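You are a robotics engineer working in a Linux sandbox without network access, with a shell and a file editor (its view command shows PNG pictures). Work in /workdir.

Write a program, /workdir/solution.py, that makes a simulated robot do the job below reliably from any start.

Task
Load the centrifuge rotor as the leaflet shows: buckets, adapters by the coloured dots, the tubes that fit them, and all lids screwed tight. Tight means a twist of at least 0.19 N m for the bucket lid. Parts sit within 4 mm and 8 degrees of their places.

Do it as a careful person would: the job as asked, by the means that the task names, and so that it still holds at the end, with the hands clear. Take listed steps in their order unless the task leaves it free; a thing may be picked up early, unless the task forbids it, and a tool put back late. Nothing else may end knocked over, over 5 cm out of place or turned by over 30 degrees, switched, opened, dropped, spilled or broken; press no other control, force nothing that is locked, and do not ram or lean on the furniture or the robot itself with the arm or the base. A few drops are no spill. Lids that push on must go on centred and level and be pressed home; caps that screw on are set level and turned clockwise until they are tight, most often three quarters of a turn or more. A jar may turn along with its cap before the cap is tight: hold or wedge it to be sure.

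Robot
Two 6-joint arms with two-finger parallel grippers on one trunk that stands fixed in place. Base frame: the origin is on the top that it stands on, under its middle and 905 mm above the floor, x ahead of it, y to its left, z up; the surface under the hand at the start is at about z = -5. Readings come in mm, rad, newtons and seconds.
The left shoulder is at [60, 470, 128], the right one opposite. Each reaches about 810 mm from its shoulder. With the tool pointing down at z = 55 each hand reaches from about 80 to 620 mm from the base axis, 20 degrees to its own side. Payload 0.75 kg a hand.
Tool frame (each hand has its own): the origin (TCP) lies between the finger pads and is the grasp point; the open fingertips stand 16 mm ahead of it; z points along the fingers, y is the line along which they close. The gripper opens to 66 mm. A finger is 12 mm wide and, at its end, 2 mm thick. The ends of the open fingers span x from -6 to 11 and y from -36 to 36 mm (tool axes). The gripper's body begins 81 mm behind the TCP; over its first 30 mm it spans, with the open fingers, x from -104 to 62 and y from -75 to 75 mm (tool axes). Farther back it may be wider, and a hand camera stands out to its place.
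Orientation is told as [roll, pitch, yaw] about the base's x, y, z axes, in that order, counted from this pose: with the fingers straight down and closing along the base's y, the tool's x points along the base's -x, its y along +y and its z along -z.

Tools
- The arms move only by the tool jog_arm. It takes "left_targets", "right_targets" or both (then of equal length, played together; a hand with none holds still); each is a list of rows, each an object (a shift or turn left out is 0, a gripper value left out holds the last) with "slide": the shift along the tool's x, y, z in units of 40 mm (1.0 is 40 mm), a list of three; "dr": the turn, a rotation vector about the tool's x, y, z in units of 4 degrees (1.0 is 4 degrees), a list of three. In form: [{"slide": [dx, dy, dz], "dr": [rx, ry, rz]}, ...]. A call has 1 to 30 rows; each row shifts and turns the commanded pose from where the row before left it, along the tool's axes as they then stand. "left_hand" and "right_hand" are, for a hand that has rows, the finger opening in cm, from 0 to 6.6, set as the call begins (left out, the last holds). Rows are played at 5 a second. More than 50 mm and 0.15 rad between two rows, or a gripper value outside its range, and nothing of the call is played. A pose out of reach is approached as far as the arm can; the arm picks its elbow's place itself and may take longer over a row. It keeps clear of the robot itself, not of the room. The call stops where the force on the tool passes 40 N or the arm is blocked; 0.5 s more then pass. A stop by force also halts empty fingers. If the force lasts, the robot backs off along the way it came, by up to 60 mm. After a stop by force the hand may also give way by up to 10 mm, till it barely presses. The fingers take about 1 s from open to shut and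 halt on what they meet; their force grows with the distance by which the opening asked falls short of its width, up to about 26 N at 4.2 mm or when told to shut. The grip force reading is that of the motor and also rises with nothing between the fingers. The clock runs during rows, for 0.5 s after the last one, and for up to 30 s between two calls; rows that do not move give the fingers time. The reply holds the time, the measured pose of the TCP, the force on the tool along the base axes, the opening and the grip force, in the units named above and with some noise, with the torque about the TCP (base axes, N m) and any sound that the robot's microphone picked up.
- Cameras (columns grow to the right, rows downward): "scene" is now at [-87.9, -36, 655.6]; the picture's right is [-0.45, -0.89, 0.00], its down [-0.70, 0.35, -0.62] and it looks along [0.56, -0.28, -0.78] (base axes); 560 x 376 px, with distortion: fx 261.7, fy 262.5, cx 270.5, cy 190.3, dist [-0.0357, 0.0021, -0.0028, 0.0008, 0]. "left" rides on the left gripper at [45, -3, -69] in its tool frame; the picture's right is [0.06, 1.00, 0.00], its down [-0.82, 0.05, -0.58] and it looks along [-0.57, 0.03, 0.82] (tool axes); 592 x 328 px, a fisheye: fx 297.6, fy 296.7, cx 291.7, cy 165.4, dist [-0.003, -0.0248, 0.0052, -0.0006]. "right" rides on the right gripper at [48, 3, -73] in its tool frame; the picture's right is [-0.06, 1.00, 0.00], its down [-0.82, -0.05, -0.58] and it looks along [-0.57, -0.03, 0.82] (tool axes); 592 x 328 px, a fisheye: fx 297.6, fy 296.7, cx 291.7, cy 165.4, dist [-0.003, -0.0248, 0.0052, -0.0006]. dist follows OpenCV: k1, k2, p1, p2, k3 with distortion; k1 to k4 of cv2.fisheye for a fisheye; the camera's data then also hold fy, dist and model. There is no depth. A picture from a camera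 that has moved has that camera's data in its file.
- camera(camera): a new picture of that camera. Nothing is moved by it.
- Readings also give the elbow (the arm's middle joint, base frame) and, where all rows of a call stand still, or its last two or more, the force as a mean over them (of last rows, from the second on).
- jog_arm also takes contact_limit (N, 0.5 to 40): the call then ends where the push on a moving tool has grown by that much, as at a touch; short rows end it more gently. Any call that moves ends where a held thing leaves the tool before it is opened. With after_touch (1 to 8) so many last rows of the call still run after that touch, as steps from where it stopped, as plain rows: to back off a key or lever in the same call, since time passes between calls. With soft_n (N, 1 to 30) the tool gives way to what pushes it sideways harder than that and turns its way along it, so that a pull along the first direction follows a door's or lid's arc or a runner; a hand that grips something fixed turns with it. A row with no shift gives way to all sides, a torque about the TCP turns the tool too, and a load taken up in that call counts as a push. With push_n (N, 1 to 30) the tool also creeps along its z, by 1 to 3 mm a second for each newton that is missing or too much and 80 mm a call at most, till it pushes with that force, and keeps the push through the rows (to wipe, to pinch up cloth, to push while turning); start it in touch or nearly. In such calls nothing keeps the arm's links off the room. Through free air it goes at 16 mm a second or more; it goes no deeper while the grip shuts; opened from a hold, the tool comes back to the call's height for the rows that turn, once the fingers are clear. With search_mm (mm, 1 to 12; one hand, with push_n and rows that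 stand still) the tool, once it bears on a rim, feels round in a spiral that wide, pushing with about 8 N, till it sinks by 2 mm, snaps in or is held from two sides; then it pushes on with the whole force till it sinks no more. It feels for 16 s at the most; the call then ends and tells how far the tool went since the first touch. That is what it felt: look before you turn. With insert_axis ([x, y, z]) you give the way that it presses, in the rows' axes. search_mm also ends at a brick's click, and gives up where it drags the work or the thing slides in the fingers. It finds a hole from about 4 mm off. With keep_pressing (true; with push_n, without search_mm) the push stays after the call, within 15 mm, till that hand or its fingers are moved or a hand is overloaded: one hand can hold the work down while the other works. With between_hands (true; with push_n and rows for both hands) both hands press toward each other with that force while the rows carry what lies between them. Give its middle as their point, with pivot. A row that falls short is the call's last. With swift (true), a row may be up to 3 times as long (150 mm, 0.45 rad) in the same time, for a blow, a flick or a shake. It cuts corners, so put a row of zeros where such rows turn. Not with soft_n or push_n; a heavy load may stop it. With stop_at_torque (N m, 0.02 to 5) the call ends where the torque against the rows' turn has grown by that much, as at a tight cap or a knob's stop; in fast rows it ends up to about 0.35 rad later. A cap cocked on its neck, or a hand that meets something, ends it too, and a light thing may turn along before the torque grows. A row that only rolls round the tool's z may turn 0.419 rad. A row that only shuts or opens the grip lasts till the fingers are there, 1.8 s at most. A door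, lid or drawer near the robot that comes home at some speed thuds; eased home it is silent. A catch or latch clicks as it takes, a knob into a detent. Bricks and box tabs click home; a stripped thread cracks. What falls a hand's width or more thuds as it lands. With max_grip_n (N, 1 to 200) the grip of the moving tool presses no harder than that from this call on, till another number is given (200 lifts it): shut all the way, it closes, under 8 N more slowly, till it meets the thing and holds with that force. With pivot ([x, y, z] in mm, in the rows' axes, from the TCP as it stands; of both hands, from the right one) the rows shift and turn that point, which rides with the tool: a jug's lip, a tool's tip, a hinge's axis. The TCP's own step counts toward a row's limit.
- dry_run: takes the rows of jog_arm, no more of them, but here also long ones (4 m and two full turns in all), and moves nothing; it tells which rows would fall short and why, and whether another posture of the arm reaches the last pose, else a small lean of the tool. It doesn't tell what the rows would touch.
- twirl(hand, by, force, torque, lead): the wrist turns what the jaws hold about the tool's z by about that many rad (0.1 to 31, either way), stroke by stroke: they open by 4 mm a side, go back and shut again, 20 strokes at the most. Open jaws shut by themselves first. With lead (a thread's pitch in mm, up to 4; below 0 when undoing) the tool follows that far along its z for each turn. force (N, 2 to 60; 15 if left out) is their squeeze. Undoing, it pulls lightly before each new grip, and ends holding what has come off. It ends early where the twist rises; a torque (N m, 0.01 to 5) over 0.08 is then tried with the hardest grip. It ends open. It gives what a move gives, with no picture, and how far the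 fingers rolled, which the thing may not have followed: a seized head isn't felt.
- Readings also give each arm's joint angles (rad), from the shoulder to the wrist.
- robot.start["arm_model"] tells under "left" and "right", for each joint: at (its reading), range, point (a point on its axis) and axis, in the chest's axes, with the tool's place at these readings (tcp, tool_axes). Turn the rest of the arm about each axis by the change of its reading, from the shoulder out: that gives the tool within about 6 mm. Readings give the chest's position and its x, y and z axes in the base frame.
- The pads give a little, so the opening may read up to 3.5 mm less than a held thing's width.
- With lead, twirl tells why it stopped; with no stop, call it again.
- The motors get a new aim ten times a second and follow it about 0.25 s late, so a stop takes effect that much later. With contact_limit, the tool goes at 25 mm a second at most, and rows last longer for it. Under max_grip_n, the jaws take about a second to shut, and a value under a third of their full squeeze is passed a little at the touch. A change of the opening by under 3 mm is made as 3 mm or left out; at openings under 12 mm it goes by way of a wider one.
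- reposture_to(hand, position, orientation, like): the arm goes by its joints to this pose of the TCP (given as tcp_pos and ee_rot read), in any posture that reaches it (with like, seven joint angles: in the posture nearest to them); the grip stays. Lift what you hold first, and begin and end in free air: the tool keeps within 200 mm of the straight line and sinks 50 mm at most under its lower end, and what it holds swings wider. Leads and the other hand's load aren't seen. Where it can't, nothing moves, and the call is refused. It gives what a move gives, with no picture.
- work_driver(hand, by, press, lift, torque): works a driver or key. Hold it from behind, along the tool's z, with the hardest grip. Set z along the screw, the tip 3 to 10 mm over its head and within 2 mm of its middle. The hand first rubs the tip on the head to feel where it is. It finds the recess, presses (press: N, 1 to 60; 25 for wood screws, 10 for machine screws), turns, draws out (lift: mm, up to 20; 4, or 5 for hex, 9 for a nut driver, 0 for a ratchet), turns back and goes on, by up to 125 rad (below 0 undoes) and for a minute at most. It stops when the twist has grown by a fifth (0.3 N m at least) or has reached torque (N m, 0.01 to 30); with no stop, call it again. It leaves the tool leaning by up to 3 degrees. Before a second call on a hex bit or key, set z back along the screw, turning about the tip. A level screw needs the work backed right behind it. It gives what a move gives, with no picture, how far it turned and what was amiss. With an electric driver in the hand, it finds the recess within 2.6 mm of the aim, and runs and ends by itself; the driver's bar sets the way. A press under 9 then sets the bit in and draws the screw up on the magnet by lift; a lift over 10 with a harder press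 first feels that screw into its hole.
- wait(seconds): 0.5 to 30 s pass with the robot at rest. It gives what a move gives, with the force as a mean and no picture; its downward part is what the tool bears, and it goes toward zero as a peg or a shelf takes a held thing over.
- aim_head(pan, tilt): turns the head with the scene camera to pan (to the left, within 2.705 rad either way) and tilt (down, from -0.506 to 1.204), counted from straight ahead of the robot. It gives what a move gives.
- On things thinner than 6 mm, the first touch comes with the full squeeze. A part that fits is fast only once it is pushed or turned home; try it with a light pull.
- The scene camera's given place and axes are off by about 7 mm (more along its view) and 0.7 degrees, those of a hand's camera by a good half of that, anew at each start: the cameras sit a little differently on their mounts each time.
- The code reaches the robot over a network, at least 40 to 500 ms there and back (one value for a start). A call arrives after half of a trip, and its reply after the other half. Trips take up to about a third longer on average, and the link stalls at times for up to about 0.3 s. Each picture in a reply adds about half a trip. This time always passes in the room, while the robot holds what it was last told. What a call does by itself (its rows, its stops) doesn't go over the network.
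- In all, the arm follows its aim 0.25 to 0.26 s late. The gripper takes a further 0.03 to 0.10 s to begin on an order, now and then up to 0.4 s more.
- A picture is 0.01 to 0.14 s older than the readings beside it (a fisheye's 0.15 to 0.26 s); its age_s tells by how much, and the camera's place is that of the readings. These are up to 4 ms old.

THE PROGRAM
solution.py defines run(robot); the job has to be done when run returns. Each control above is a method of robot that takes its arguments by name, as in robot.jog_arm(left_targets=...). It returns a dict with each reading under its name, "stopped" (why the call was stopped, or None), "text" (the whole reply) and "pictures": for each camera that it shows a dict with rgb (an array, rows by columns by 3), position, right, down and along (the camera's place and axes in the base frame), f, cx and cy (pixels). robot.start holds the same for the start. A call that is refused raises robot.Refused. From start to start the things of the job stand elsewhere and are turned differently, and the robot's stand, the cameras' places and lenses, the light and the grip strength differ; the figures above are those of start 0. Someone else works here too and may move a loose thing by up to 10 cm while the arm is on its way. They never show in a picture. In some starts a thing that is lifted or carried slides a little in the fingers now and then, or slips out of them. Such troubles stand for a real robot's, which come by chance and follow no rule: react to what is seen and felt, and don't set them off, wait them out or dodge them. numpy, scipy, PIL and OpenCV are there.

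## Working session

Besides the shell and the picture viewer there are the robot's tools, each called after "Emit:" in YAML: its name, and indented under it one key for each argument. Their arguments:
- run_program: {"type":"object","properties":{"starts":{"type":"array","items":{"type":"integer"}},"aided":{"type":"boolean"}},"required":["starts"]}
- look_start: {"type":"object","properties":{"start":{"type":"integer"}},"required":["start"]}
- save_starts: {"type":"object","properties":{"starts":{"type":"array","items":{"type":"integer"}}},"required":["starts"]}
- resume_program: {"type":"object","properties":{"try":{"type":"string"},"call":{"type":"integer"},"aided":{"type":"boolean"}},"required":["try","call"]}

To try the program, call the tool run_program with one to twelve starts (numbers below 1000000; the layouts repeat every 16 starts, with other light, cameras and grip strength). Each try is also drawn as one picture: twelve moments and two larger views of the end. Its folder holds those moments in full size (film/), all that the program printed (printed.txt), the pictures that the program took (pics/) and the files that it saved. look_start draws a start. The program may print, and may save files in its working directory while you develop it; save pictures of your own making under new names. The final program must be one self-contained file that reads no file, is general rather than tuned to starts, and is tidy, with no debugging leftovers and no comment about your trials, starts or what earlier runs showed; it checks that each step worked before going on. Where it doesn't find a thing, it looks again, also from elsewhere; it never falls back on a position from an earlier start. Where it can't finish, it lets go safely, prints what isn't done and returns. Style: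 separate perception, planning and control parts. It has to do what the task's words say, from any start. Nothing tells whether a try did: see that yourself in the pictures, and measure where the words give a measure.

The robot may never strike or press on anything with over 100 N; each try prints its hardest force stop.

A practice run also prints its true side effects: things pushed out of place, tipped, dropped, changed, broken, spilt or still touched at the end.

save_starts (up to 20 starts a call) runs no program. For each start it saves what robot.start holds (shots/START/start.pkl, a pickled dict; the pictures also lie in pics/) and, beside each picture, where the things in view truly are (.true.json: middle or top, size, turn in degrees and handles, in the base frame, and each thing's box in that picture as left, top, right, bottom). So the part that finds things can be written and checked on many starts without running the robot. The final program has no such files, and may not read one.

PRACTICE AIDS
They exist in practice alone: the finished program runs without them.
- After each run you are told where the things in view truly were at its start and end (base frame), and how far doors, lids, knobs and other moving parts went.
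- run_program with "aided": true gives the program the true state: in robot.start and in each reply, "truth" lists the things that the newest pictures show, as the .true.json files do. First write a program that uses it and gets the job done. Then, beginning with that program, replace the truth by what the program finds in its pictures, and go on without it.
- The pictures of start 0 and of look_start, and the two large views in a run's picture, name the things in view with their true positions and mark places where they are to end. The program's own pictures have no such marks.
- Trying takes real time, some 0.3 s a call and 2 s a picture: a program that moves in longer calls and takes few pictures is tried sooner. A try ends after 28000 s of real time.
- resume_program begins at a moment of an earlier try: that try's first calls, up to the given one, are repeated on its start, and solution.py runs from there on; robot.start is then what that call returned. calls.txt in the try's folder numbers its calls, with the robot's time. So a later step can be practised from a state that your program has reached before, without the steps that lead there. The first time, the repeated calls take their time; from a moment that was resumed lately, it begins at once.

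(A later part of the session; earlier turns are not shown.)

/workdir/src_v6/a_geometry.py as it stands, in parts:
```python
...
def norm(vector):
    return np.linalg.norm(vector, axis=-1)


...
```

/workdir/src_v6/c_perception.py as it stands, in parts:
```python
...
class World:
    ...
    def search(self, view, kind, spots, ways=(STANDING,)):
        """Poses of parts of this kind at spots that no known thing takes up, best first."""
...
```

View /workdir/runs/022_start3/film.png

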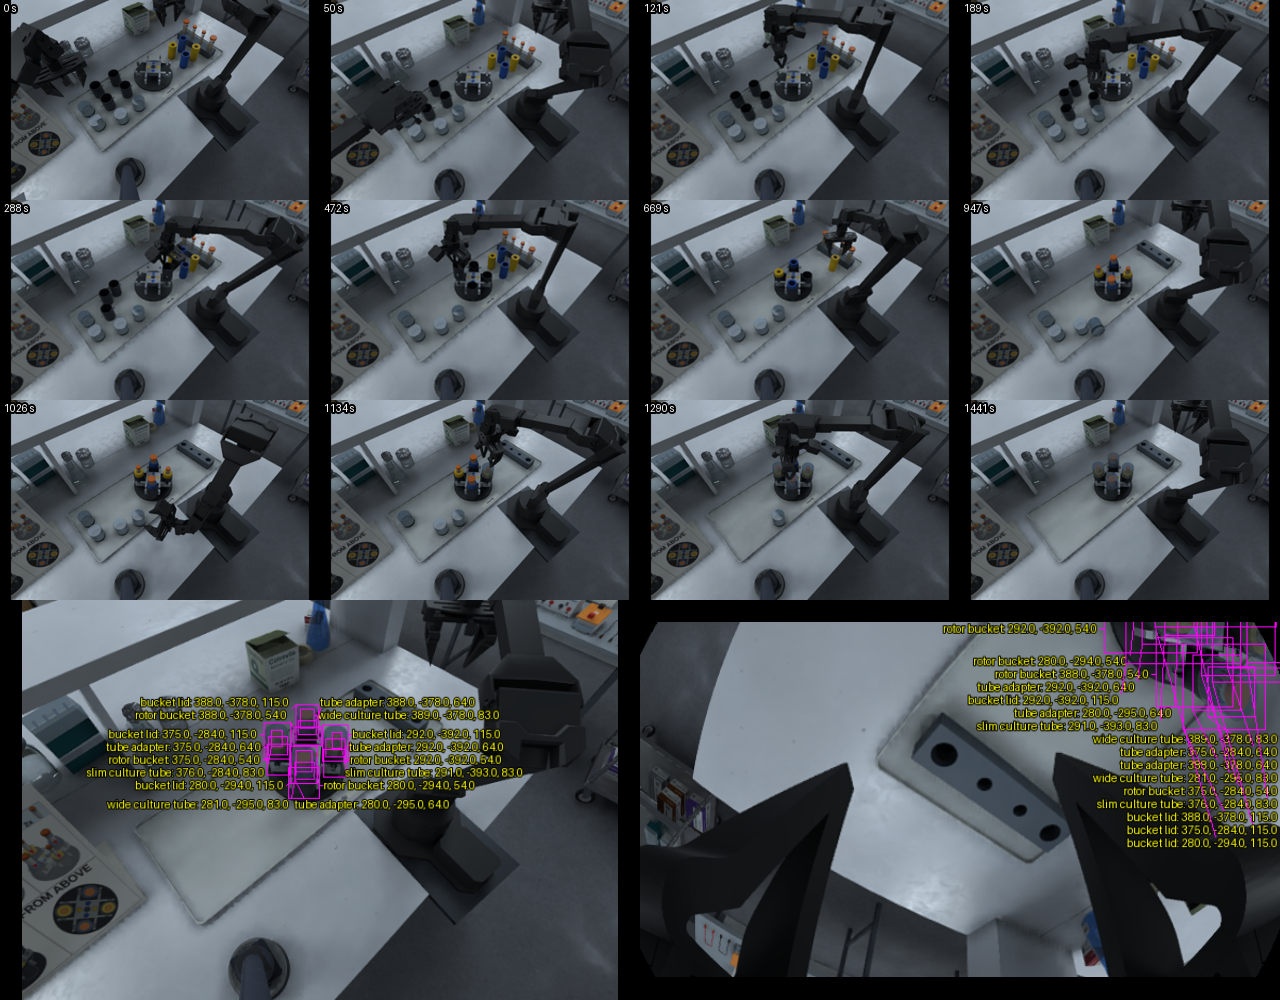

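Emit:
run_program:
  starts: [64,65,66,69,70,72,73,74,75,77,78,79]

```text
start 64: the program ran to its end; ended at 1112 s after 562 calls; force stops 0; side effects: none; picture: runs/023_start64/film.png
truly, at the start (base frame, mm): rotor bucket middle [300.0, -81.0, 35.0], turned 5.0 degrees; tube adapter middle [268.0, -420.0, 41.0], turned -85.0 degrees; wide culture tube middle [249.0, -592.0, 57.0], turned -85.0 degrees; rotor bucket middle [292.0, 19.0, 35.0], turned 5.0 degrees; tube adapter middle [358.0, -412.0, 41.0], turned -85.0 degrees; slim culture tube middle [311.0, -587.0, 57.0], turned -85.0 degrees; rotor bucket middle [390.0, -74.0, 35.0], turned 5.0 degrees; tube adapter middle [364.0, -492.0, 41.0], turned -85.0 degrees; wide culture tube middle [434.0, -577.0, 57.0], turned -85.0 degrees; rotor bucket middle [382.0, 26.0, 35.0], turned 5.0 degrees; tube adapter middle [274.0, -499.0, 41.0], turned -85.0 degrees; slim culture tube middle [372.0, -582.0, 57.0], turned -85.0 degrees; bucket lid middle [211.0, -88.0, 27.0], turned -85.0 degrees; bucket lid middle [203.0, 7.0, 27.0], turned -85.0 degrees; bucket lid middle [240.0, 105.0, 27.0], turned -85.0 degrees; bucket lid middle [330.0, 112.0, 27.0], turned -85.0 degrees
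truly, at the end (base frame, mm): rotor bucket middle [272.0, -302.0, 47.0], turned 49.0 degrees; tube adapter middle [366.0, -294.0, 57.0], turned -66.0 degrees; wide culture tube middle [365.0, -294.0, 75.0], turned -21.0 degrees; rotor bucket middle [358.0, -198.0, 47.0], turned 49.0 degrees; tube adapter middle [357.0, -198.0, 57.0], turned -67.0 degrees; slim culture tube middle [272.0, -303.0, 75.0], turned -21.0 degrees; rotor bucket middle [366.0, -294.0, 47.0], turned -41.0 degrees; tube adapter middle [264.0, -205.0, 57.0], turned -35.0 degrees; wide culture tube middle [264.0, -205.0, 75.0], turned 7.0 degrees; rotor bucket middle [263.0, -205.0, 47.0], turned -41.0 degrees; tube adapter middle [272.0, -303.0, 57.0], turned -51.0 degrees; slim culture tube middle [357.0, -198.0, 75.0], turned -39.0 degrees; bucket lid middle [263.0, -205.0, 108.0], turned -179.0 degrees; bucket lid middle [366.0, -294.0, 108.0], turned 133.0 degrees; bucket lid middle [358.0, -198.0, 108.0], turned 135.0 degrees; bucket lid middle [272.0, -302.0, 108.0], turned 141.0 degrees
The rotor is loaded and all four lids are tight.
calls 562 wall 1392

start 65: the program ran to its end; ended at 1279 s after 590 calls; force stops 0; side effects: none; picture: runs/023_start65/film.png
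truly, at the start (base frame, mm): rotor bucket middle [293.0, -26.0, 40.0], turned 8.0 degrees; tube adapter middle [282.0, -367.0, 46.0], turned -82.0 degrees; wide culture tube middle [273.0, -539.0, 62.0], turned -82.0 degrees; rotor bucket middle [279.0, 73.0, 40.0], turned 8.0 degrees; tube adapter middle [371.0, -354.0, 46.0], turned -82.0 degrees; slim culture tube middle [335.0, -531.0, 62.0], turned -82.0 degrees; rotor bucket middle [382.0, -14.0, 40.0], turned 8.0 degrees; tube adapter middle [382.0, -433.0, 46.0], turned -82.0 degrees; wide culture tube middle [458.0, -513.0, 62.0], turned -82.0 degrees; rotor bucket middle [368.0, 85.0, 40.0], turned 8.0 degrees; tube adapter middle [293.0, -446.0, 46.0], turned -82.0 degrees; slim culture tube middle [396.0, -522.0, 62.0], turned -82.0 degrees; bucket lid middle [204.0, -39.0, 32.0], turned -82.0 degrees; bucket lid middle [191.0, 55.0, 32.0], turned -82.0 degrees; bucket lid middle [222.0, 155.0, 32.0], turned -82.0 degrees; bucket lid middle [311.0, 168.0, 32.0], turned -82.0 degrees
truly, at the end (base frame, mm): rotor bucket middle [277.0, -248.0, 52.0], turned 52.0 degrees; tube adapter middle [265.0, -152.0, 62.0], turned -58.0 degrees; wide culture tube middle [374.0, -234.0, 80.0], turned -34.0 degrees; rotor bucket middle [264.0, -152.0, 52.0], turned -37.0 degrees; tube adapter middle [276.0, -248.0, 62.0], turned -61.0 degrees; slim culture tube middle [358.0, -139.0, 80.0], turned -16.0 degrees; rotor bucket middle [358.0, -139.0, 52.0], turned 52.0 degrees; tube adapter middle [373.0, -234.0, 62.0], turned -45.0 degrees; wide culture tube middle [265.0, -152.0, 80.0], turned -1.0 degrees; rotor bucket middle [373.0, -234.0, 52.0], turned -38.0 degrees; tube adapter middle [358.0, -139.0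, 62.0], turned -28.0 degrees; slim culture tube middle [276.0, -248.0, 80.0], turned -29.0 degrees; bucket lid middle [358.0, -139.0, 113.0], turned 159.0 degrees; bucket lid middle [373.0, -234.0, 113.0], turned 159.0 degrees; bucket lid middle [264.0, -152.0, 113.0], turned 158.0 degrees; bucket lid middle [277.0, -248.0, 113.0], turned 127.0 degrees
The rotor is loaded and all four lids are tight.
calls 590 wall 1594

start 66: the program ran to its end; ended at 1306 s after 558 calls; force stops 0; side effects: none; picture: runs/023_start66/film.png
truly, at the start (base frame, mm): rotor bucket middle [330.0, -72.0, 40.0], turned 7.0 degrees; tube adapter middle [312.0, -412.0, 46.0], turned -83.0 degrees; wide culture tube middle [301.0, -585.0, 63.0], turned -83.0 degrees; rotor bucket middle [318.0, 27.0, 40.0], turned 7.0 degrees; tube adapter middle [402.0, -401.0, 46.0], turned -83.0 degrees; slim culture tube middle [362.0, -577.0, 63.0], turned -83.0 degrees; rotor bucket middle [420.0, -61.0, 40.0], turned 7.0 degrees; tube adapter middle [412.0, -480.0, 46.0], turned -83.0 degrees; wide culture tube middle [485.0, -562.0, 63.0], turned -83.0 degrees; rotor bucket middle [407.0, 38.0, 40.0], turned 7.0 degrees; tube adapter middle [322.0, -491.0, 46.0], turned -83.0 degrees; slim culture tube middle [424.0, -569.0, 63.0], turned -83.0 degrees; bucket lid middle [241.0, -83.0, 32.0], turned -83.0 degrees; bucket lid middle [229.0, 11.0, 32.0], turned -83.0 degrees; bucket lid middle [262.0, 111.0, 32.0], turned -83.0 degrees; bucket lid middle [351.0, 122.0, 32.0], turned -83.0 degrees
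truly, at the end (base frame, mm): rotor bucket middle [310.0, -294.0, 52.0], turned 51.0 degrees; tube adapter middle [407.0, -281.0, 62.0], turned -77.0 degrees; wide culture tube middle [407.0, -280.0, 81.0], turned -32.0 degrees; rotor bucket middle [393.0, -186.0, 52.0], turned 51.0 degrees; tube adapter middle [393.0, -186.0, 62.0], turned -63.0 degrees; slim culture tube middle [311.0, -294.0, 81.0], turned -33.0 degrees; rotor bucket middle [406.0, -281.0, 52.0], turned -39.0 degrees; tube adapter middle [299.0, -197.0, 62.0], turned -34.0 degrees; wide culture tube middle [299.0, -197.0, 81.0], turned 13.0 degrees; rotor bucket middle [299.0, -197.0, 52.0], turned -39.0 degrees; tube adapter middle [310.0, -293.0, 62.0], turned -47.0 degrees; slim culture tube middle [393.0, -186.0, 81.0], turned -30.0 degrees; bucket lid middle [310.0, -294.0, 113.0], turned 161.0 degrees; bucket lid middle [299.0, -197.0, 113.0], turned 172.0 degrees; bucket lid middle [406.0, -281.0, 113.0], turned 138.0 degrees; bucket lid middle [393.0, -186.0, 113.0], turned 125.0 degrees
The rotor is loaded and all four lids are tight.
calls 558 wall 1523

start 69: the program ran to its end; ended at 1508 s after 673 calls; force stops 0; side effects: none; picture: runs/023_start69/film.png
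truly, at the start (base frame, mm): rotor bucket middle [317.0, 118.0, 37.0], turned 4.0 degrees; tube adapter middle [282.0, -221.0, 43.0], turned -86.0 degrees; wide culture tube middle [262.0, -393.0, 59.0], turned -86.0 degrees; rotor bucket middle [309.0, 217.0, 37.0], turned 4.0 degrees; tube adapter middle [372.0, -214.0, 43.0], turned -86.0 degrees; slim culture tube middle [324.0, -388.0, 59.0], turned -86.0 degrees; rotor bucket middle [407.0, 125.0, 37.0], turned 4.0 degrees; tube adapter middle [378.0, -294.0, 43.0], turned -86.0 degrees; wide culture tube middle [448.0, -379.0, 59.0], turned -86.0 degrees; rotor bucket middle [399.0, 224.0, 37.0], turned 4.0 degrees; tube adapter middle [288.0, -301.0, 43.0], turned -86.0 degrees; slim culture tube middle [386.0, -383.0, 59.0], turned -86.0 degrees; bucket lid middle [227.0, 111.0, 29.0], turned -86.0 degrees; bucket lid middle [220.0, 206.0, 29.0], turned -86.0 degrees; bucket lid middle [258.0, 304.0, 29.0], turned -86.0 degrees; bucket lid middle [348.0, 311.0, 29.0], turned -86.0 degrees
truly, at the end (base frame, mm): rotor bucket middle [374.0, 1.0, 49.0], turned 50.0 degrees; tube adapter middle [383.0, -94.0, 59.0], turned -82.0 degrees; wide culture tube middle [383.0, -94.0, 77.0], turned 98.0 degrees; rotor bucket middle [278.0, -8.0, 49.0], turned -42.0 degrees; tube adapter middle [374.0, 0.0, 59.0], turned -81.0 degrees; slim culture tube middle [285.0, -102.0, 77.0], turned -51.0 degrees; rotor bucket middle [383.0, -95.0, 49.0], turned -42.0 degrees; tube adapter middle [278.0, -8.0, 59.0], turned -53.0 degrees; wide culture tube middle [277.0, -9.0, 77.0], turned -37.0 degrees; rotor bucket middle [285.0, -102.0, 49.0], turned 49.0 degrees; tube adapter middle [285.0, -102.0, 59.0], turned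 -51.0 degrees; slim culture tube middle [375.0, 0.0, 77.0], turned -49.0 degrees; bucket lid middle [374.0, 1.0, 110.0], turned 115.0 degrees; bucket lid middle [278.0, -8.0, 110.0], turned 147.0 degrees; bucket lid middle [383.0, -95.0, 110.0], turned -141.0 degrees; bucket lid middle [285.0, -102.0, 110.0], turned 4.0 degrees
The rotor is loaded and all four lids are tight.
calls 673 wall 1803

start 70: the program ran to its end; ended at 1229 s after 556 calls; force stops 0; side effects: none; picture: runs/023_start70/film.png
truly, at the start (base frame, mm): rotor bucket middle [329.0, 213.0, 35.0], turned -8.0 degrees; tube adapter middle [224.0, -111.0, 41.0], turned -98.0 degrees; wide culture tube middle [169.0, -275.0, 57.0], turned -98.0 degrees; rotor bucket middle [342.0, 312.0, 35.0], turned -8.0 degrees; tube adapter middle [314.0, -123.0, 41.0], turned -98.0 degrees; slim culture tube middle [230.0, -283.0, 57.0], turned -98.0 degrees; rotor bucket middle [418.0, 201.0, 35.0], turned -8.0 degrees; tube adapter middle [303.0, -202.0, 41.0], turned -98.0 degrees; wide culture tube middle [353.0, -300.0, 57.0], turned -98.0 degrees; rotor bucket middle [431.0, 300.0, 35.0], turned -8.0 degrees; tube adapter middle [214.0, -190.0, 41.0], turned -98.0 degrees; slim culture tube middle [292.0, -292.0, 57.0], turned -98.0 degrees; bucket lid middle [240.0, 225.0, 27.0], turned -98.0 degrees; bucket lid middle [252.0, 319.0, 27.0], turned -98.0 degrees; bucket lid middle [310.0, 407.0, 27.0], turned -98.0 degrees; bucket lid middle [399.0, 395.0, 27.0], turned -98.0 degrees
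truly, at the end (base frame, mm): rotor bucket middle [347.0, -10.0, 47.0], turned -54.0 degrees; tube adapter middle [265.0, 99.0, 57.0], turned -77.0 degrees; wide culture tube middle [265.0, 100.0, 75.0], turned -92.0 degrees; rotor bucket middle [361.0, 84.0, 47.0], turned 36.0 degrees; tube adapter middle [361.0, 85.0, 57.0], turned -16.0 degrees; slim culture tube middle [254.0, 1.0, 75.0], turned -72.0 degrees; rotor bucket middle [265.0, 98.0, 47.0], turned -54.0 degrees; tube adapter middle [348.0, -10.0, 57.0], turned -90.0 degrees; wide culture tube middle [348.0, -10.0, 75.0], turned -80.0 degrees; rotor bucket middle [253.0, 2.0, 47.0], turned 36.0 degrees; tube adapter middle [253.0, 1.0, 57.0], turned -95.0 degrees; slim culture tube middle [360.0, 84.0, 75.0], turned -62.0 degrees; bucket lid middle [361.0, 84.0, 108.0], turned 151.0 degrees; bucket lid middle [253.0, 2.0, 108.0], turned 150.0 degrees; bucket lid middle [347.0, -10.0, 108.0], turned 55.0 degrees; bucket lid middle [265.0, 98.0, 108.0], turned 128.0 degrees
The rotor is loaded and all four lids are tight.
calls 556 wall 1496

start 72: the program ran to its end; ended at 1360 s after 651 calls; force stops 0; side effects: none; picture: runs/023_start72/film.png
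truly, at the start (base frame, mm): rotor bucket middle [312.0, 104.0, 40.0], turned 2.0 degrees; tube adapter middle [267.0, -234.0, 46.0], turned -88.0 degrees; wide culture tube middle [241.0, -405.0, 62.0], turned -88.0 degrees; rotor bucket middle [308.0, 203.0, 40.0], turned 2.0 degrees; tube adapter middle [357.0, -230.0, 46.0], turned -88.0 degrees; slim culture tube middle [303.0, -402.0, 62.0], turned -88.0 degrees; rotor bucket middle [402.0, 107.0, 40.0], turned 2.0 degrees; tube adapter middle [360.0, -310.0, 46.0], turned -88.0 degrees; wide culture tube middle [427.0, -397.0, 62.0], turned -88.0 degrees; rotor bucket middle [398.0, 207.0, 40.0], turned 2.0 degrees; tube adapter middle [270.0, -314.0, 46.0], turned -88.0 degrees; slim culture tube middle [365.0, -400.0, 62.0], turned -88.0 degrees; bucket lid middle [222.0, 100.0, 32.0], turned -88.0 degrees; bucket lid middle [218.0, 195.0, 32.0], turned -88.0 degrees; bucket lid middle [259.0, 291.0, 32.0], turned -88.0 degrees; bucket lid middle [349.0, 295.0, 32.0], turned -88.0 degrees
truly, at the end (base frame, mm): rotor bucket middle [365.0, -15.0, 52.0], turned 47.0 degrees; tube adapter middle [372.0, -111.0, 62.0], turned -88.0 degrees; wide culture tube middle [271.0, -18.0, 80.0], turned -41.0 degrees; rotor bucket middle [371.0, -111.0, 52.0], turned -44.0 degrees; tube adapter middle [365.0, -14.0, 62.0], turned -72.0 degrees; slim culture tube middle [276.0, -117.0, 80.0], turned -41.0 degrees; rotor bucket middle [275.0, -117.0, 52.0], turned 46.0 degrees; tube adapter middle [271.0, -19.0, 62.0], turned -54.0 degrees; wide culture tube middle [371.0, -111.0, 80.0], turned -85.0 degrees; rotor bucket middle [271.0, -18.0, 52.0], turned -43.0 degrees; tube adapter middle [276.0, -117.0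, 62.0], turned -53.0 degrees; slim culture tube middle [364.0, -14.0, 80.0], turned -41.0 degrees; bucket lid middle [365.0, -15.0, 113.0], turned 129.0 degrees; bucket lid middle [371.0, -111.0, 113.0], turned 32.0 degrees; bucket lid middle [271.0, -18.0, 113.0], turned 110.0 degrees; bucket lid middle [275.0, -117.0, 113.0], turned -92.0 degrees
The rotor is loaded and all four lids are tight.
calls 651 wall 1716

start 73: the program ran to its end; ended at 1426 s after 589 calls; force stops 0; side effects: none; picture: runs/023_start73/film.png
truly, at the start (base frame, mm): rotor bucket middle [291.0, 17.0, 38.0], turned 8.0 degrees; tube adapter middle [280.0, -323.0, 44.0], turned -82.0 degrees; wide culture tube middle [273.0, -496.0, 61.0], turned -82.0 degrees; rotor bucket middle [276.0, 116.0, 38.0], turned 8.0 degrees; tube adapter middle [369.0, -310.0, 44.0], turned -82.0 degrees; slim culture tube middle [334.0, -487.0, 61.0], turned -82.0 degrees; rotor bucket middle [380.0, 30.0, 38.0], turned 8.0 degrees; tube adapter middle [381.0, -389.0, 44.0], turned -82.0 degrees; wide culture tube middle [457.0, -469.0, 61.0], turned -82.0 degrees; rotor bucket middle [365.0, 129.0, 38.0], turned 8.0 degrees; tube adapter middle [292.0, -402.0, 44.0], turned -82.0 degrees; slim culture tube middle [395.0, -478.0, 61.0], turned -82.0 degrees; bucket lid middle [202.0, 4.0, 30.0], turned -82.0 degrees; bucket lid middle [188.0, 98.0, 30.0], turned -82.0 degrees; bucket lid middle [218.0, 199.0, 30.0], turned -82.0 degrees; bucket lid middle [307.0, 212.0, 30.0], turned -82.0 degrees
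truly, at the end (base frame, mm): rotor bucket middle [262.0, -109.0, 50.0], turned -38.0 degrees; tube adapter middle [371.0, -189.0, 60.0], turned -75.0 degrees; wide culture tube middle [262.0, -109.0, 79.0], turned -29.0 degrees; rotor bucket middle [372.0, -190.0, 50.0], turned -38.0 degrees; tube adapter middle [356.0, -95.0, 60.0], turned -59.0 degrees; slim culture tube middle [356.0, -96.0, 79.0], turned -29.0 degrees; rotor bucket middle [276.0, -205.0, 50.0], turned 52.0 degrees; tube adapter middle [262.0, -109.0, 60.0], turned -48.0 degrees; wide culture tube middle [371.0, -189.0, 79.0], turned -15.0 degrees; rotor bucket middle [356.0, -96.0, 50.0], turned 52.0 degrees; tube adapter middle [276.0, -205.0, 60.0], turned -44.0 degrees; slim culture tube middle [276.0, -206.0, 79.0], turned -14.0 degrees; bucket lid middle [276.0, -205.0, 111.0], turned 173.0 degrees; bucket lid middle [356.0, -96.0, 111.0], turned 154.0 degrees; bucket lid middle [372.0, -190.0, 111.0], turned -178.0 degrees; bucket lid middle [262.0, -109.0, 111.0], turned 129.0 degrees
The rotor is loaded and all four lids are tight.
calls 589 wall 1669

start 74: the program ran to its end; ended at 1146 s after 558 calls; force stops 0; side effects: none; picture: runs/023_start74/film.png
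truly, at the start (base frame, mm): rotor bucket middle [295.0, 200.0, 40.0], turned -9.0 degrees; tube adapter middle [183.0, -122.0, 46.0], turned -99.0 degrees; wide culture tube middle [124.0, -284.0, 63.0], turned -99.0 degrees; rotor bucket middle [311.0, 298.0, 40.0], turned -9.0 degrees; tube adapter middle [272.0, -136.0, 46.0], turned -99.0 degrees; slim culture tube middle [185.0, -294.0, 63.0], turned -99.0 degrees; rotor bucket middle [384.0, 185.0, 40.0], turned -9.0 degrees; tube adapter middle [260.0, -215.0, 46.0], turned -99.0 degrees; wide culture tube middle [308.0, -314.0, 63.0], turned -99.0 degrees; rotor bucket middle [400.0, 284.0, 40.0], turned -9.0 degrees; tube adapter middle [171.0, -201.0, 46.0], turned -99.0 degrees; slim culture tube middle [246.0, -304.0, 63.0], turned -99.0 degrees; bucket lid middle [207.0, 214.0, 32.0], turned -99.0 degrees; bucket lid middle [221.0, 308.0, 32.0], turned -99.0 degrees; bucket lid middle [281.0, 394.0, 32.0], turned -99.0 degrees; bucket lid middle [370.0, 380.0, 32.0], turned -99.0 degrees
truly, at the end (base frame, mm): rotor bucket middle [215.0, -10.0, 52.0], turned 35.0 degrees; tube adapter middle [228.0, 85.0, 62.0], turned -110.0 degrees; wide culture tube middle [310.0, -24.0, 81.0], turned -80.0 degrees; rotor bucket middle [325.0, 70.0, 52.0], turned 35.0 degrees; tube adapter middle [214.0, -10.0, 62.0], turned -98.0 degrees; slim culture tube middle [214.0, -10.0, 81.0], turned -96.0 degrees; rotor bucket middle [309.0, -24.0, 52.0], turned -55.0 degrees; tube adapter middle [309.0, -23.0, 62.0], turned -80.0 degrees; wide culture tube middle [229.0, 86.0, 81.0], turned -63.0 degrees; rotor bucket middle [228.0, 86.0, 52.0], turned -55.0 degrees; tube adapter middle [326.0, 70.0, 62.0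], turned -80.0 degrees; slim culture tube middle [326.0, 70.0, 81.0], turned -80.0 degrees; bucket lid middle [309.0, -24.0, 113.0], turned 109.0 degrees; bucket lid middle [325.0, 70.0, 113.0], turned 170.0 degrees; bucket lid middle [228.0, 86.0, 113.0], turned 120.0 degrees; bucket lid middle [215.0, -10.0, 113.0], turned 116.0 degrees
The rotor is loaded and all four lids are tight.
calls 558 wall 1401

start 75: the program ran to its end; ended at 1155 s after 540 calls; force stops 0; side effects: none; picture: runs/023_start75/film.png
truly, at the start (base frame, mm): rotor bucket middle [322.0, -113.0, 35.0], turned 0.0 degrees; tube adapter middle [261.0, -448.0, 41.0], turned -90.0 degrees; wide culture tube middle [228.0, -618.0, 57.0], turned -90.0 degrees; rotor bucket middle [322.0, -13.0, 35.0], turned 0.0 degrees; tube adapter middle [351.0, -448.0, 41.0], turned -90.0 degrees; slim culture tube middle [290.0, -618.0, 57.0], turned -90.0 degrees; rotor bucket middle [412.0, -113.0, 35.0], turned 0.0 degrees; tube adapter middle [351.0, -528.0, 41.0], turned -90.0 degrees; wide culture tube middle [414.0, -618.0, 57.0], turned -90.0 degrees; rotor bucket middle [412.0, -13.0, 35.0], turned 0.0 degrees; tube adapter middle [261.0, -528.0, 41.0], turned -90.0 degrees; slim culture tube middle [352.0, -618.0, 57.0], turned -90.0 degrees; bucket lid middle [232.0, -113.0, 27.0], turned -90.0 degrees; bucket lid middle [232.0, -18.0, 27.0], turned -90.0 degrees; bucket lid middle [278.0, 77.0, 27.0], turned -90.0 degrees; bucket lid middle [368.0, 77.0, 27.0], turned -90.0 degrees
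truly, at the end (base frame, mm): rotor bucket middle [370.0, -234.0, 47.0], turned 44.0 degrees; tube adapter middle [275.0, -233.0, 57.0], turned -47.0 degrees; wide culture tube middle [371.0, -330.0, 75.0], turned -15.0 degrees; rotor bucket middle [275.0, -233.0, 47.0], turned -46.0 degrees; tube adapter middle [274.0, -331.0, 57.0], turned -60.0 degrees; slim culture tube middle [369.0, -234.0, 75.0], turned -20.0 degrees; rotor bucket middle [274.0, -330.0, 47.0], turned 44.0 degrees; tube adapter middle [370.0, -329.0, 57.0], turned -45.0 degrees; wide culture tube middle [275.0, -233.0, 75.0], turned -1.0 degrees; rotor bucket middle [371.0, -330.0, 47.0], turned -46.0 degrees; tube adapter middle [369.0, -234.0, 57.0], turned -30.0 degrees; slim culture tube middle [273.0, -332.0, 75.0], turned -30.0 degrees; bucket lid middle [371.0, -330.0, 108.0], turned 133.0 degrees; bucket lid middle [370.0, -234.0, 108.0], turned 143.0 degrees; bucket lid middle [274.0, -331.0, 108.0], turned 124.0 degrees; bucket lid middle [275.0, -233.0, 108.0], turned 124.0 degrees
The rotor is loaded and all four lids are tight.
calls 540 wall 1449

start 77: the program ran to its end; ended at 1239 s after 588 calls; force stops 0; side effects: none; picture: runs/023_start77/film.png
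truly, at the start (base frame, mm): rotor bucket middle [274.0, -157.0, 34.0], turned 8.0 degrees; tube adapter middle [264.0, -498.0, 40.0], turned -82.0 degrees; wide culture tube middle [256.0, -671.0, 57.0], turned -82.0 degrees; rotor bucket middle [260.0, -59.0, 34.0], turned 8.0 degrees; tube adapter middle [353.0, -485.0, 40.0], turned -82.0 degrees; slim culture tube middle [317.0, -662.0, 57.0], turned -82.0 degrees; rotor bucket middle [363.0, -144.0, 34.0], turned 8.0 degrees; tube adapter middle [364.0, -564.0, 40.0], turned -82.0 degrees; wide culture tube middle [440.0, -643.0, 57.0], turned -82.0 degrees; rotor bucket middle [349.0, -45.0, 34.0], turned 8.0 degrees; tube adapter middle [275.0, -577.0, 40.0], turned -82.0 degrees; slim culture tube middle [379.0, -653.0, 57.0], turned -82.0 degrees; bucket lid middle [185.0, -171.0, 26.0], turned -82.0 degrees; bucket lid middle [171.0, -77.0, 26.0], turned -82.0 degrees; bucket lid middle [202.0, 24.0, 26.0], turned -82.0 degrees; bucket lid middle [291.0, 37.0, 26.0], turned -82.0 degrees
truly, at the end (base frame, mm): rotor bucket middle [341.0, -271.0, 46.0], turned 52.0 degrees; tube adapter middle [355.0, -365.0, 56.0], turned -59.0 degrees; wide culture tube middle [248.0, -283.0, 75.0], turned 0.0 degrees; rotor bucket middle [261.0, -380.0, 46.0], turned -127.0 degrees; tube adapter middle [260.0, -381.0, 56.0], turned -57.0 degrees; slim culture tube middle [341.0, -272.0, 75.0], turned -15.0 degrees; rotor bucket middle [246.0, -283.0, 46.0], turned -38.0 degrees; tube adapter middle [247.0, -283.0, 56.0], turned -30.0 degrees; wide culture tube middle [355.0, -365.0, 75.0], turned -24.0 degrees; rotor bucket middle [355.0, -365.0, 46.0], turned -38.0 degrees; tube adapter middle [341.0,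 -271.0, 56.0], turned -12.0 degrees; slim culture tube middle [261.0, -381.0, 75.0], turned -30.0 degrees; bucket lid middle [261.0, -380.0, 107.0], turned 152.0 degrees; bucket lid middle [355.0, -365.0, 107.0], turned 144.0 degrees; bucket lid middle [246.0, -283.0, 107.0], turned 149.0 degrees; bucket lid middle [341.0, -271.0, 107.0], turned 167.0 degrees
96 the right arm stopped: stopped in row 6 (right hand): the he
254 the right arm stopped: stopped in row 6 (right hand): the he
481 the lid has slid to the fingertips
The rotor is loaded and all four lids are tight.
calls 588 wall 1583

start 78: the program ran to its end; ended at 1227 s after 563 calls; force stops 0; side effects: none; picture: runs/023_start78/film.png
truly, at the start (base frame, mm): rotor bucket middle [302.0, -75.0, 37.0], turned 3.0 degrees; tube adapter middle [258.0, -412.0, 43.0], turned -87.0 degrees; wide culture tube middle [234.0, -584.0, 60.0], turned -87.0 degrees; rotor bucket middle [297.0, 25.0, 37.0], turned 3.0 degrees; tube adapter middle [348.0, -408.0, 43.0], turned -87.0 degrees; slim culture tube middle [296.0, -581.0, 60.0], turned -87.0 degrees; rotor bucket middle [392.0, -70.0, 37.0], turned 3.0 degrees; tube adapter middle [352.0, -488.0, 43.0], turned -87.0 degrees; wide culture tube middle [420.0, -574.0, 60.0], turned -87.0 degrees; rotor bucket middle [387.0, 30.0, 37.0], turned 3.0 degrees; tube adapter middle [262.0, -492.0, 43.0], turned -87.0 degrees; slim culture tube middle [358.0, -578.0, 60.0], turned -87.0 degrees; bucket lid middle [212.0, -79.0, 29.0], turned -87.0 degrees; bucket lid middle [207.0, 16.0, 29.0], turned -87.0 degrees; bucket lid middle [248.0, 113.0, 29.0], turned -87.0 degrees; bucket lid middle [337.0, 117.0, 29.0], turned -87.0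 degrees
truly, at the end (base frame, mm): rotor bucket middle [261.0, -198.0, 49.0], turned -43.0 degrees; tube adapter middle [261.0, -198.0, 59.0], turned -58.0 degrees; wide culture tube middle [260.0, -198.0, 78.0], turned -12.0 degrees; rotor bucket middle [357.0, -194.0, 49.0], turned 47.0 degrees; tube adapter middle [264.0, -294.0, 59.0], turned -72.0 degrees; slim culture tube middle [264.0, -294.0, 78.0], turned -41.0 degrees; rotor bucket middle [264.0, -294.0, 49.0], turned 47.0 degrees; tube adapter middle [361.0, -289.0, 59.0], turned -54.0 degrees; wide culture tube middle [362.0, -289.0, 78.0], turned -24.0 degrees; rotor bucket middle [362.0, -289.0, 49.0], turned -43.0 degrees; tube adapter middle [357.0, -194.0, 59.0], turned -40.0 degrees; slim culture tube middle [357.0, -194.0, 78.0], turned -26.0 degrees; bucket lid middle [357.0, -194.0, 110.0], turned 143.0 degrees; bucket lid middle [362.0, -289.0, 110.0], turned 143.0 degrees; bucket lid middle [264.0, -294.0, 110.0], turned 128.0 degrees; bucket lid middle [261.0, -198.0, 110.0], turned 132.0 degrees
The rotor is loaded and all four lids are tight.
calls 563 wall 1492

start 79: the program ran to its end; ended at 1130 s after 587 calls; force stops 0; side effects: none; picture: runs/023_start79/film.png
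truly, at the start (base frame, mm): rotor bucket middle [309.0, -65.0, 34.0], turned 10.0 degrees; tube adapter middle [310.0, -405.0, 40.0], turned -80.0 degrees; wide culture tube middle [307.0, -578.0, 56.0], turned -80.0 degrees; rotor bucket middle [291.0, 34.0, 34.0], turned 10.0 degrees; tube adapter middle [398.0, -389.0, 40.0], turned -80.0 degrees; slim culture tube middle [368.0, -567.0, 56.0], turned -80.0 degrees; rotor bucket middle [398.0, -49.0, 34.0], turned 10.0 degrees; tube adapter middle [412.0, -468.0, 40.0], turned -80.0 degrees; wide culture tube middle [490.0, -545.0, 56.0], turned -80.0 degrees; rotor bucket middle [380.0, 50.0, 34.0], turned 10.0 degrees; tube adapter middle [324.0, -484.0, 40.0], turned -80.0 degrees; slim culture tube middle [429.0, -556.0, 56.0], turned -80.0 degrees; bucket lid middle [221.0, -81.0, 26.0], turned -80.0 degrees; bucket lid middle [204.0, 13.0, 26.0], turned -80.0 degrees; bucket lid middle [231.0, 114.0, 26.0], turned -80.0 degrees; bucket lid middle [320.0, 130.0, 26.0], turned -80.0 degrees
truly, at the end (base frame, mm): rotor bucket middle [301.0, -288.0, 46.0], turned 55.0 degrees; tube adapter middle [285.0, -192.0, 56.0], turned -40.0 degrees; wide culture tube middle [396.0, -271.0, 74.0], turned -26.0 degrees; rotor bucket middle [396.0, -270.0, 46.0], turned 144.0 degrees; tube adapter middle [380.0, -177.0, 56.0], turned -61.0 degrees; slim culture tube middle [380.0, -178.0, 74.0], turned -27.0 degrees; rotor bucket middle [380.0, -177.0, 46.0], turned 54.0 degrees; tube adapter middle [396.0, -271.0, 56.0], turned -56.0 degrees; wide culture tube middle [285.0, -194.0, 74.0], turned 20.0 degrees; rotor bucket middle [285.0, -192.0, 46.0], turned -36.0 degrees; tube adapter middle [301.0, -289.0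, 56.0], turned -39.0 degrees; slim culture tube middle [301.0, -289.0, 74.0], turned -30.0 degrees; bucket lid middle [301.0, -288.0, 107.0], turned 175.0 degrees; bucket lid middle [285.0, -192.0, 107.0], turned 168.0 degrees; bucket lid middle [396.0, -270.0, 107.0], turned 134.0 degrees; bucket lid middle [380.0, -177.0, 107.0], turned 123.0 degrees
The rotor is loaded and all four lids are tight.
calls 587 wall 1417
```

```bash
cd /workdir; cat > dev/twists.py <<'E'
import re,sys,glob,numpy as np
for f in sorted(glob.glob(f'/workdir/runs/{sys.argv[1]}_start*/trace.txt')):
    L=open(f).read().split('\n');out=[];T=[]
    for l in L:
        if '> screw' in l: T=[]
        m=re.search(r'Tz (-?[\d.]+)',l)
        if m: T.append(float(m[1]))
        m=re.search(r'turned (\d+) True',l)
        if m: out.append('%s:%.2f..%.2f'%(m[1],min(T),T[-1]))
    print(f.split('/')[3],*out,'| sounds',sum('SOUND' in l for l in L),'maxF %.0f'%max(np.linalg.norm(np.array(m[1].split(),float)) for l in L if (m:=re.search(r' F \[([^\]]*)\]',l))))
E
python3 dev/twists.py 023; grep -B12 "turned .* True" runs/023_start69/trace.txt | sed -E 's/ +/ /g' | cut -c1-170 | head -56
```

```text
023_start64 541:-0.10..0.36 537:-0.04..0.41 539:-0.07..0.42 534:-0.06..0.37 | sounds 0 maxF 27
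023_start65 540:-0.09..0.41 534:-0.06..0.43 536:-0.05..0.36 537:-0.06..0.45 | sounds 0 maxF 29
023_start66 536:-0.07..0.36 543:-0.04..0.43 539:-0.04..0.47 537:-0.03..0.38 | sounds 0 maxF 31
023_start69 546:0.04..0.43 541:-0.06..0.41 533:-0.05..0.38 543:0.06..0.58 | sounds 0 maxF 33
023_start70 534:-0.06..0.36 534:-0.05..0.37 541:-0.23..0.45 540:-0.07..0.43 | sounds 0 maxF 33
023_start72 539:-0.09..0.40 536:-0.05..0.38 536:-0.02..0.36 546:-0.32..0.44 | sounds 0 maxF 36
023_start73 534:-0.09..0.38 544:-0.08..0.44 536:-0.03..0.42 541:-0.11..0.39 | sounds 0 maxF 27
023_start74 534:-0.02..0.39 547:-0.05..0.53 534:-0.06..0.37 540:-0.02..0.37 | sounds 0 maxF 34
023_start75 544:-0.05..0.38 534:-0.04..0.42 537:-0.09..0.40 539:-0.09..0.40 | sounds 0 maxF 29
023_start77 536:-0.09..0.40 537:-0.07..0.50 543:-0.07..0.37 533:-0.08..0.39 | sounds 0 maxF 30
023_start78 546:-0.03..0.57 540:-0.04..0.44 534:-0.03..0.39 536:-0.03..0.41 | sounds 0 maxF 31
023_start79 544:-0.09..0.48 537:-0.11..0.40 533:-0.07..0.36 540:-0.05..0.42 | sounds 0 maxF 27
 494 slot slim tube [-0.2 1.1 21.9] 
 494 slot lid [-0.2 0.1 82.4] 
 495 go r 5 [379. 7. 154.7] err [0.6 0.6 1.6] [ 0.1 0.1 -0. ] q6 -154 F [ -7.3 -11.4 -2.5] Tz 0.00 w 66.1
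 496 go r 6 [379.3 5.4 124.3] err [ 0.9 -0.9 -3.8] [-0.6 0. -0. ] q6 -154 F [-12.9 -21.2 -5.7] Tz 0.03 w 66.1
 497 go r 1 [378.3 7.1 128.9] err [-0.1 0.8 0.8] [ 0.2 0. -0. ] q6 -154 F [11.2 16. 1.2] Tz 0.02 w 66.1
 498 > screw
 499 go r 26 [378.8 6.8 128.9] err [0.5 0.4 0.9] [-0.2 0. -0.1] q6 -43 F [ 9.4 15.1 13.7] Tz 0.08 w 55.2 foot 81.9 
 500 STOPPED row 18 the torque grew by the amount asked; the commande
 500 go r 26 [378. 6.8 128.6] err [0.2 0.1 1.5] [-0.1 0.4 42.5] q6 26 F [12. 17.7 10.1] Tz 0.11 w 55.2 foot 81.5 
 501 go r 1 [377.6 6. 129.4] err [-0.4 -0.5 2. ] [ 0.2 -0. 0.9] q6 26 F [ 7.5 12.8 -9. ] Tz 0.33 w 55.2 foot 82.4 
 502 go r 1 [378. 6.5 139.9] err [ 0. 0.1 12.4] [ 0.7 -0.5 0.2] q6 29 F [-14.1 -21.7 -8.5] Tz 0.04 w 55.2 foot 92.8 
 503 go r 1 [378.4 6.1 138.3] err [ 0.4 -0.4 10.8] [ 0.7 -0.5 1.4] q6 29 F [11.5 16.6 14.8] Tz 0.43 w 55.2 foot 91.2 
 503 turned 546 True
--
 551 slot blue adapter [ 0.2 1.8 16.9] 
 551 slot wide tube [-0.4 1.3 23.1] 
 551 slot lid [-0.7 1.8 84.6] 
 552 go l 5 [284.2 -4.4 161.3] err [ 0.2 0. -1.8] [ 0.4 -0.1 0.3] q6 -161 F [ 13.8 -27.9 6.3] Tz -0.07 w 65.8
 553 go l 5 [284.4 -4.3 137.3] err [ 0.9 -0.3 -0.9] [-0. 0.1 0.1] q6 -161 F [ 11.7 -26.3 5.3] Tz 0.03 w 65.8
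 554 > screw
 555 go l 26 [280.6 -3.4 137.1] err [-2.9 0.4 1.4] [ 0.3 0.2 -0.1] q6 -50 F [ 8.7 -22.7 5.6] Tz 0.07 w 55.2 foot 84.4 
 556 go l 26 [280.8 -2.6 136.7] err [-3.5 0.8 1.9] [0.1 0.1 0.2] q6 62 F [ 7.8 -19.4 6.8] Tz 0.08 w 55.2 foot 84.0 
 557 STOPPED row 22 the torque grew by the amount asked; the commande
 557 go l 25 [284.3 -3.5 135.2] err [-0. 0.8 1.4] [ 0.5 -0.3 16.1] q6 154 F [ 4.9 -9.6 5.4] Tz -0.06 w 55.2 foot 82.5 
 558 go l 1 [284.1 -3.2 136.6] err [-0.3 1. 2.6] [ 0. -0.2 1. ] q6 155 F [ 11.7 -26.1 -0.3] Tz 0.20 w 55.2 foot 83.9 
 559 go l 1 [284.4 -3.2 136.8] err [0. 1. 2.8] [-0. -0.2 2.2] q6 155 F [-9. 16.5 0.5] Tz 0.41 w 55.2 foot 84.1 
 559 turned 541 True
--
 599 slot yellow adapter [ 0.4 -0.3 17. ] 
 599 slot slim tube [-0.7 -0.5 23.5] 
 599 slot lid [-0.4 -0.9 84.7] 
 600 go r 4 [292.1 -94.9 162. ] err [ 0.6 -0.6 -1.3] [ 0.1 -0.1 0.1] q6 -160 F [1. 2. 4.8] Tz -0.05 w 66.1
 601 go r 5 [290.5 -95.2 138.2] err [-0.4 -0. -0.1] [-0. -0.1 0.1] q6 -159 F [0.8 0.3 5.4] Tz 0.05 w 66.1
 602 > screw
 603 go r 26 [290.6 -96.7 136.5] err [ 0.1 -2.2 1.3] [-0.3 0.2 0.3] q6 -49 F [ 1.5 1.6 -5.6] Tz 0.09 w 56.0 foot 84.5 
 604 go r 26 [289.9 -96. 135.8] err [-1.3 -0.9 1.6] [-0.5 0.3 0.3] q6 65 F [ -5.3 -10.4 -2. ] Tz 0.05 w 56.0 foot 83.8 
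 605 STOPPED row 15 the torque grew by the amount asked; the commande
 605 go r 24 [289.9 -96.1 135.1] err [-0.6 -0.6 1.7] [-0.1 0.8 45.7] q6 123 F [-0.5 -0.9 -0.8] Tz -0.05 w 56.0 foot 83.1 
 606 go r 1 [289.1 -96.1 136.2] err [-1.7 -0.6 2.4] [ 0. -0. 1.] q6 124 F [ 7.5 12.9 -2.6] Tz 0.13 w 56.0 foot 84.2 
 607 go r 1 [288.8 -96.1 136.1] err [-2. -0.6 2.4] [0.1 0.1 1.6] q6 125 F [-5.7 -7.2 -1. ] Tz 0.38 w 56.0 foot 84.1 
 607 turned 533 True
--
 660 slot blue adapter [-2.4 1.1 15.9] 
 660 slot wide tube [-2.6 1.3 21.8] 
 660 slot lid [-0.2 0.9 83.5] 
 661 go r 5 [387.6 -89.3 161.1] err [-0.8 0. -1.1] [-0.3 0.2 0.1] q6 -162 F [1.6 3.3 5.4] Tz -0.03 w 66.1
 662 go r 5 [386.7 -88.9 136.7] err [-1.1 0.4 -0.5] [ 0.1 0.2 -0.1] q6 -162 F [3.3 5.4 2.9] Tz -0.02 w 66.1
 663 > screw
 664 go r 26 [386.9 -89.2 135.3] err [-0.5 -0.8 1.4] [-0.2 -0.2 0.2] q6 -50 F [11.8 13.9 -0.2] Tz 0.06 w 55.2 foot 83.5 
 665 go r 26 [386.7 -88.2 134.4] err [-1.1 0.7 1.4] [-0.6 -0.2 0.4] q6 62 F [-3.1 -3.8 0. ] Tz 0.07 w 55.2 foot 82.6 
 666 STOPPED row 19 the torque grew by the amount asked; the commande
 666 go r 25 [387. -89. 133.8] err [-0.3 0.1 1.7] [ 0. -0.1 31. ] q6 138 F [ 0.4 -0.2 0.1] Tz 0.06 w 55.2 foot 81.9 
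 667 go r 1 [387. -88.9 133.8] err [-0.5 0.3 1.4] [ 0.1 -0.2 0.9] q6 138 F [4. 5.4 3.1] Tz 0.31 w 55.2 foot 81.9 
 668 go r 1 [387.1 -88.9 134.1] err [-0.3 0.3 1.7] [ 0.1 -0.1 2.2] q6 138 F [-14.6 -15.2 -12.1] Tz 0.58 w 55.2 foot 82.2 
 668 turned 543 True
```

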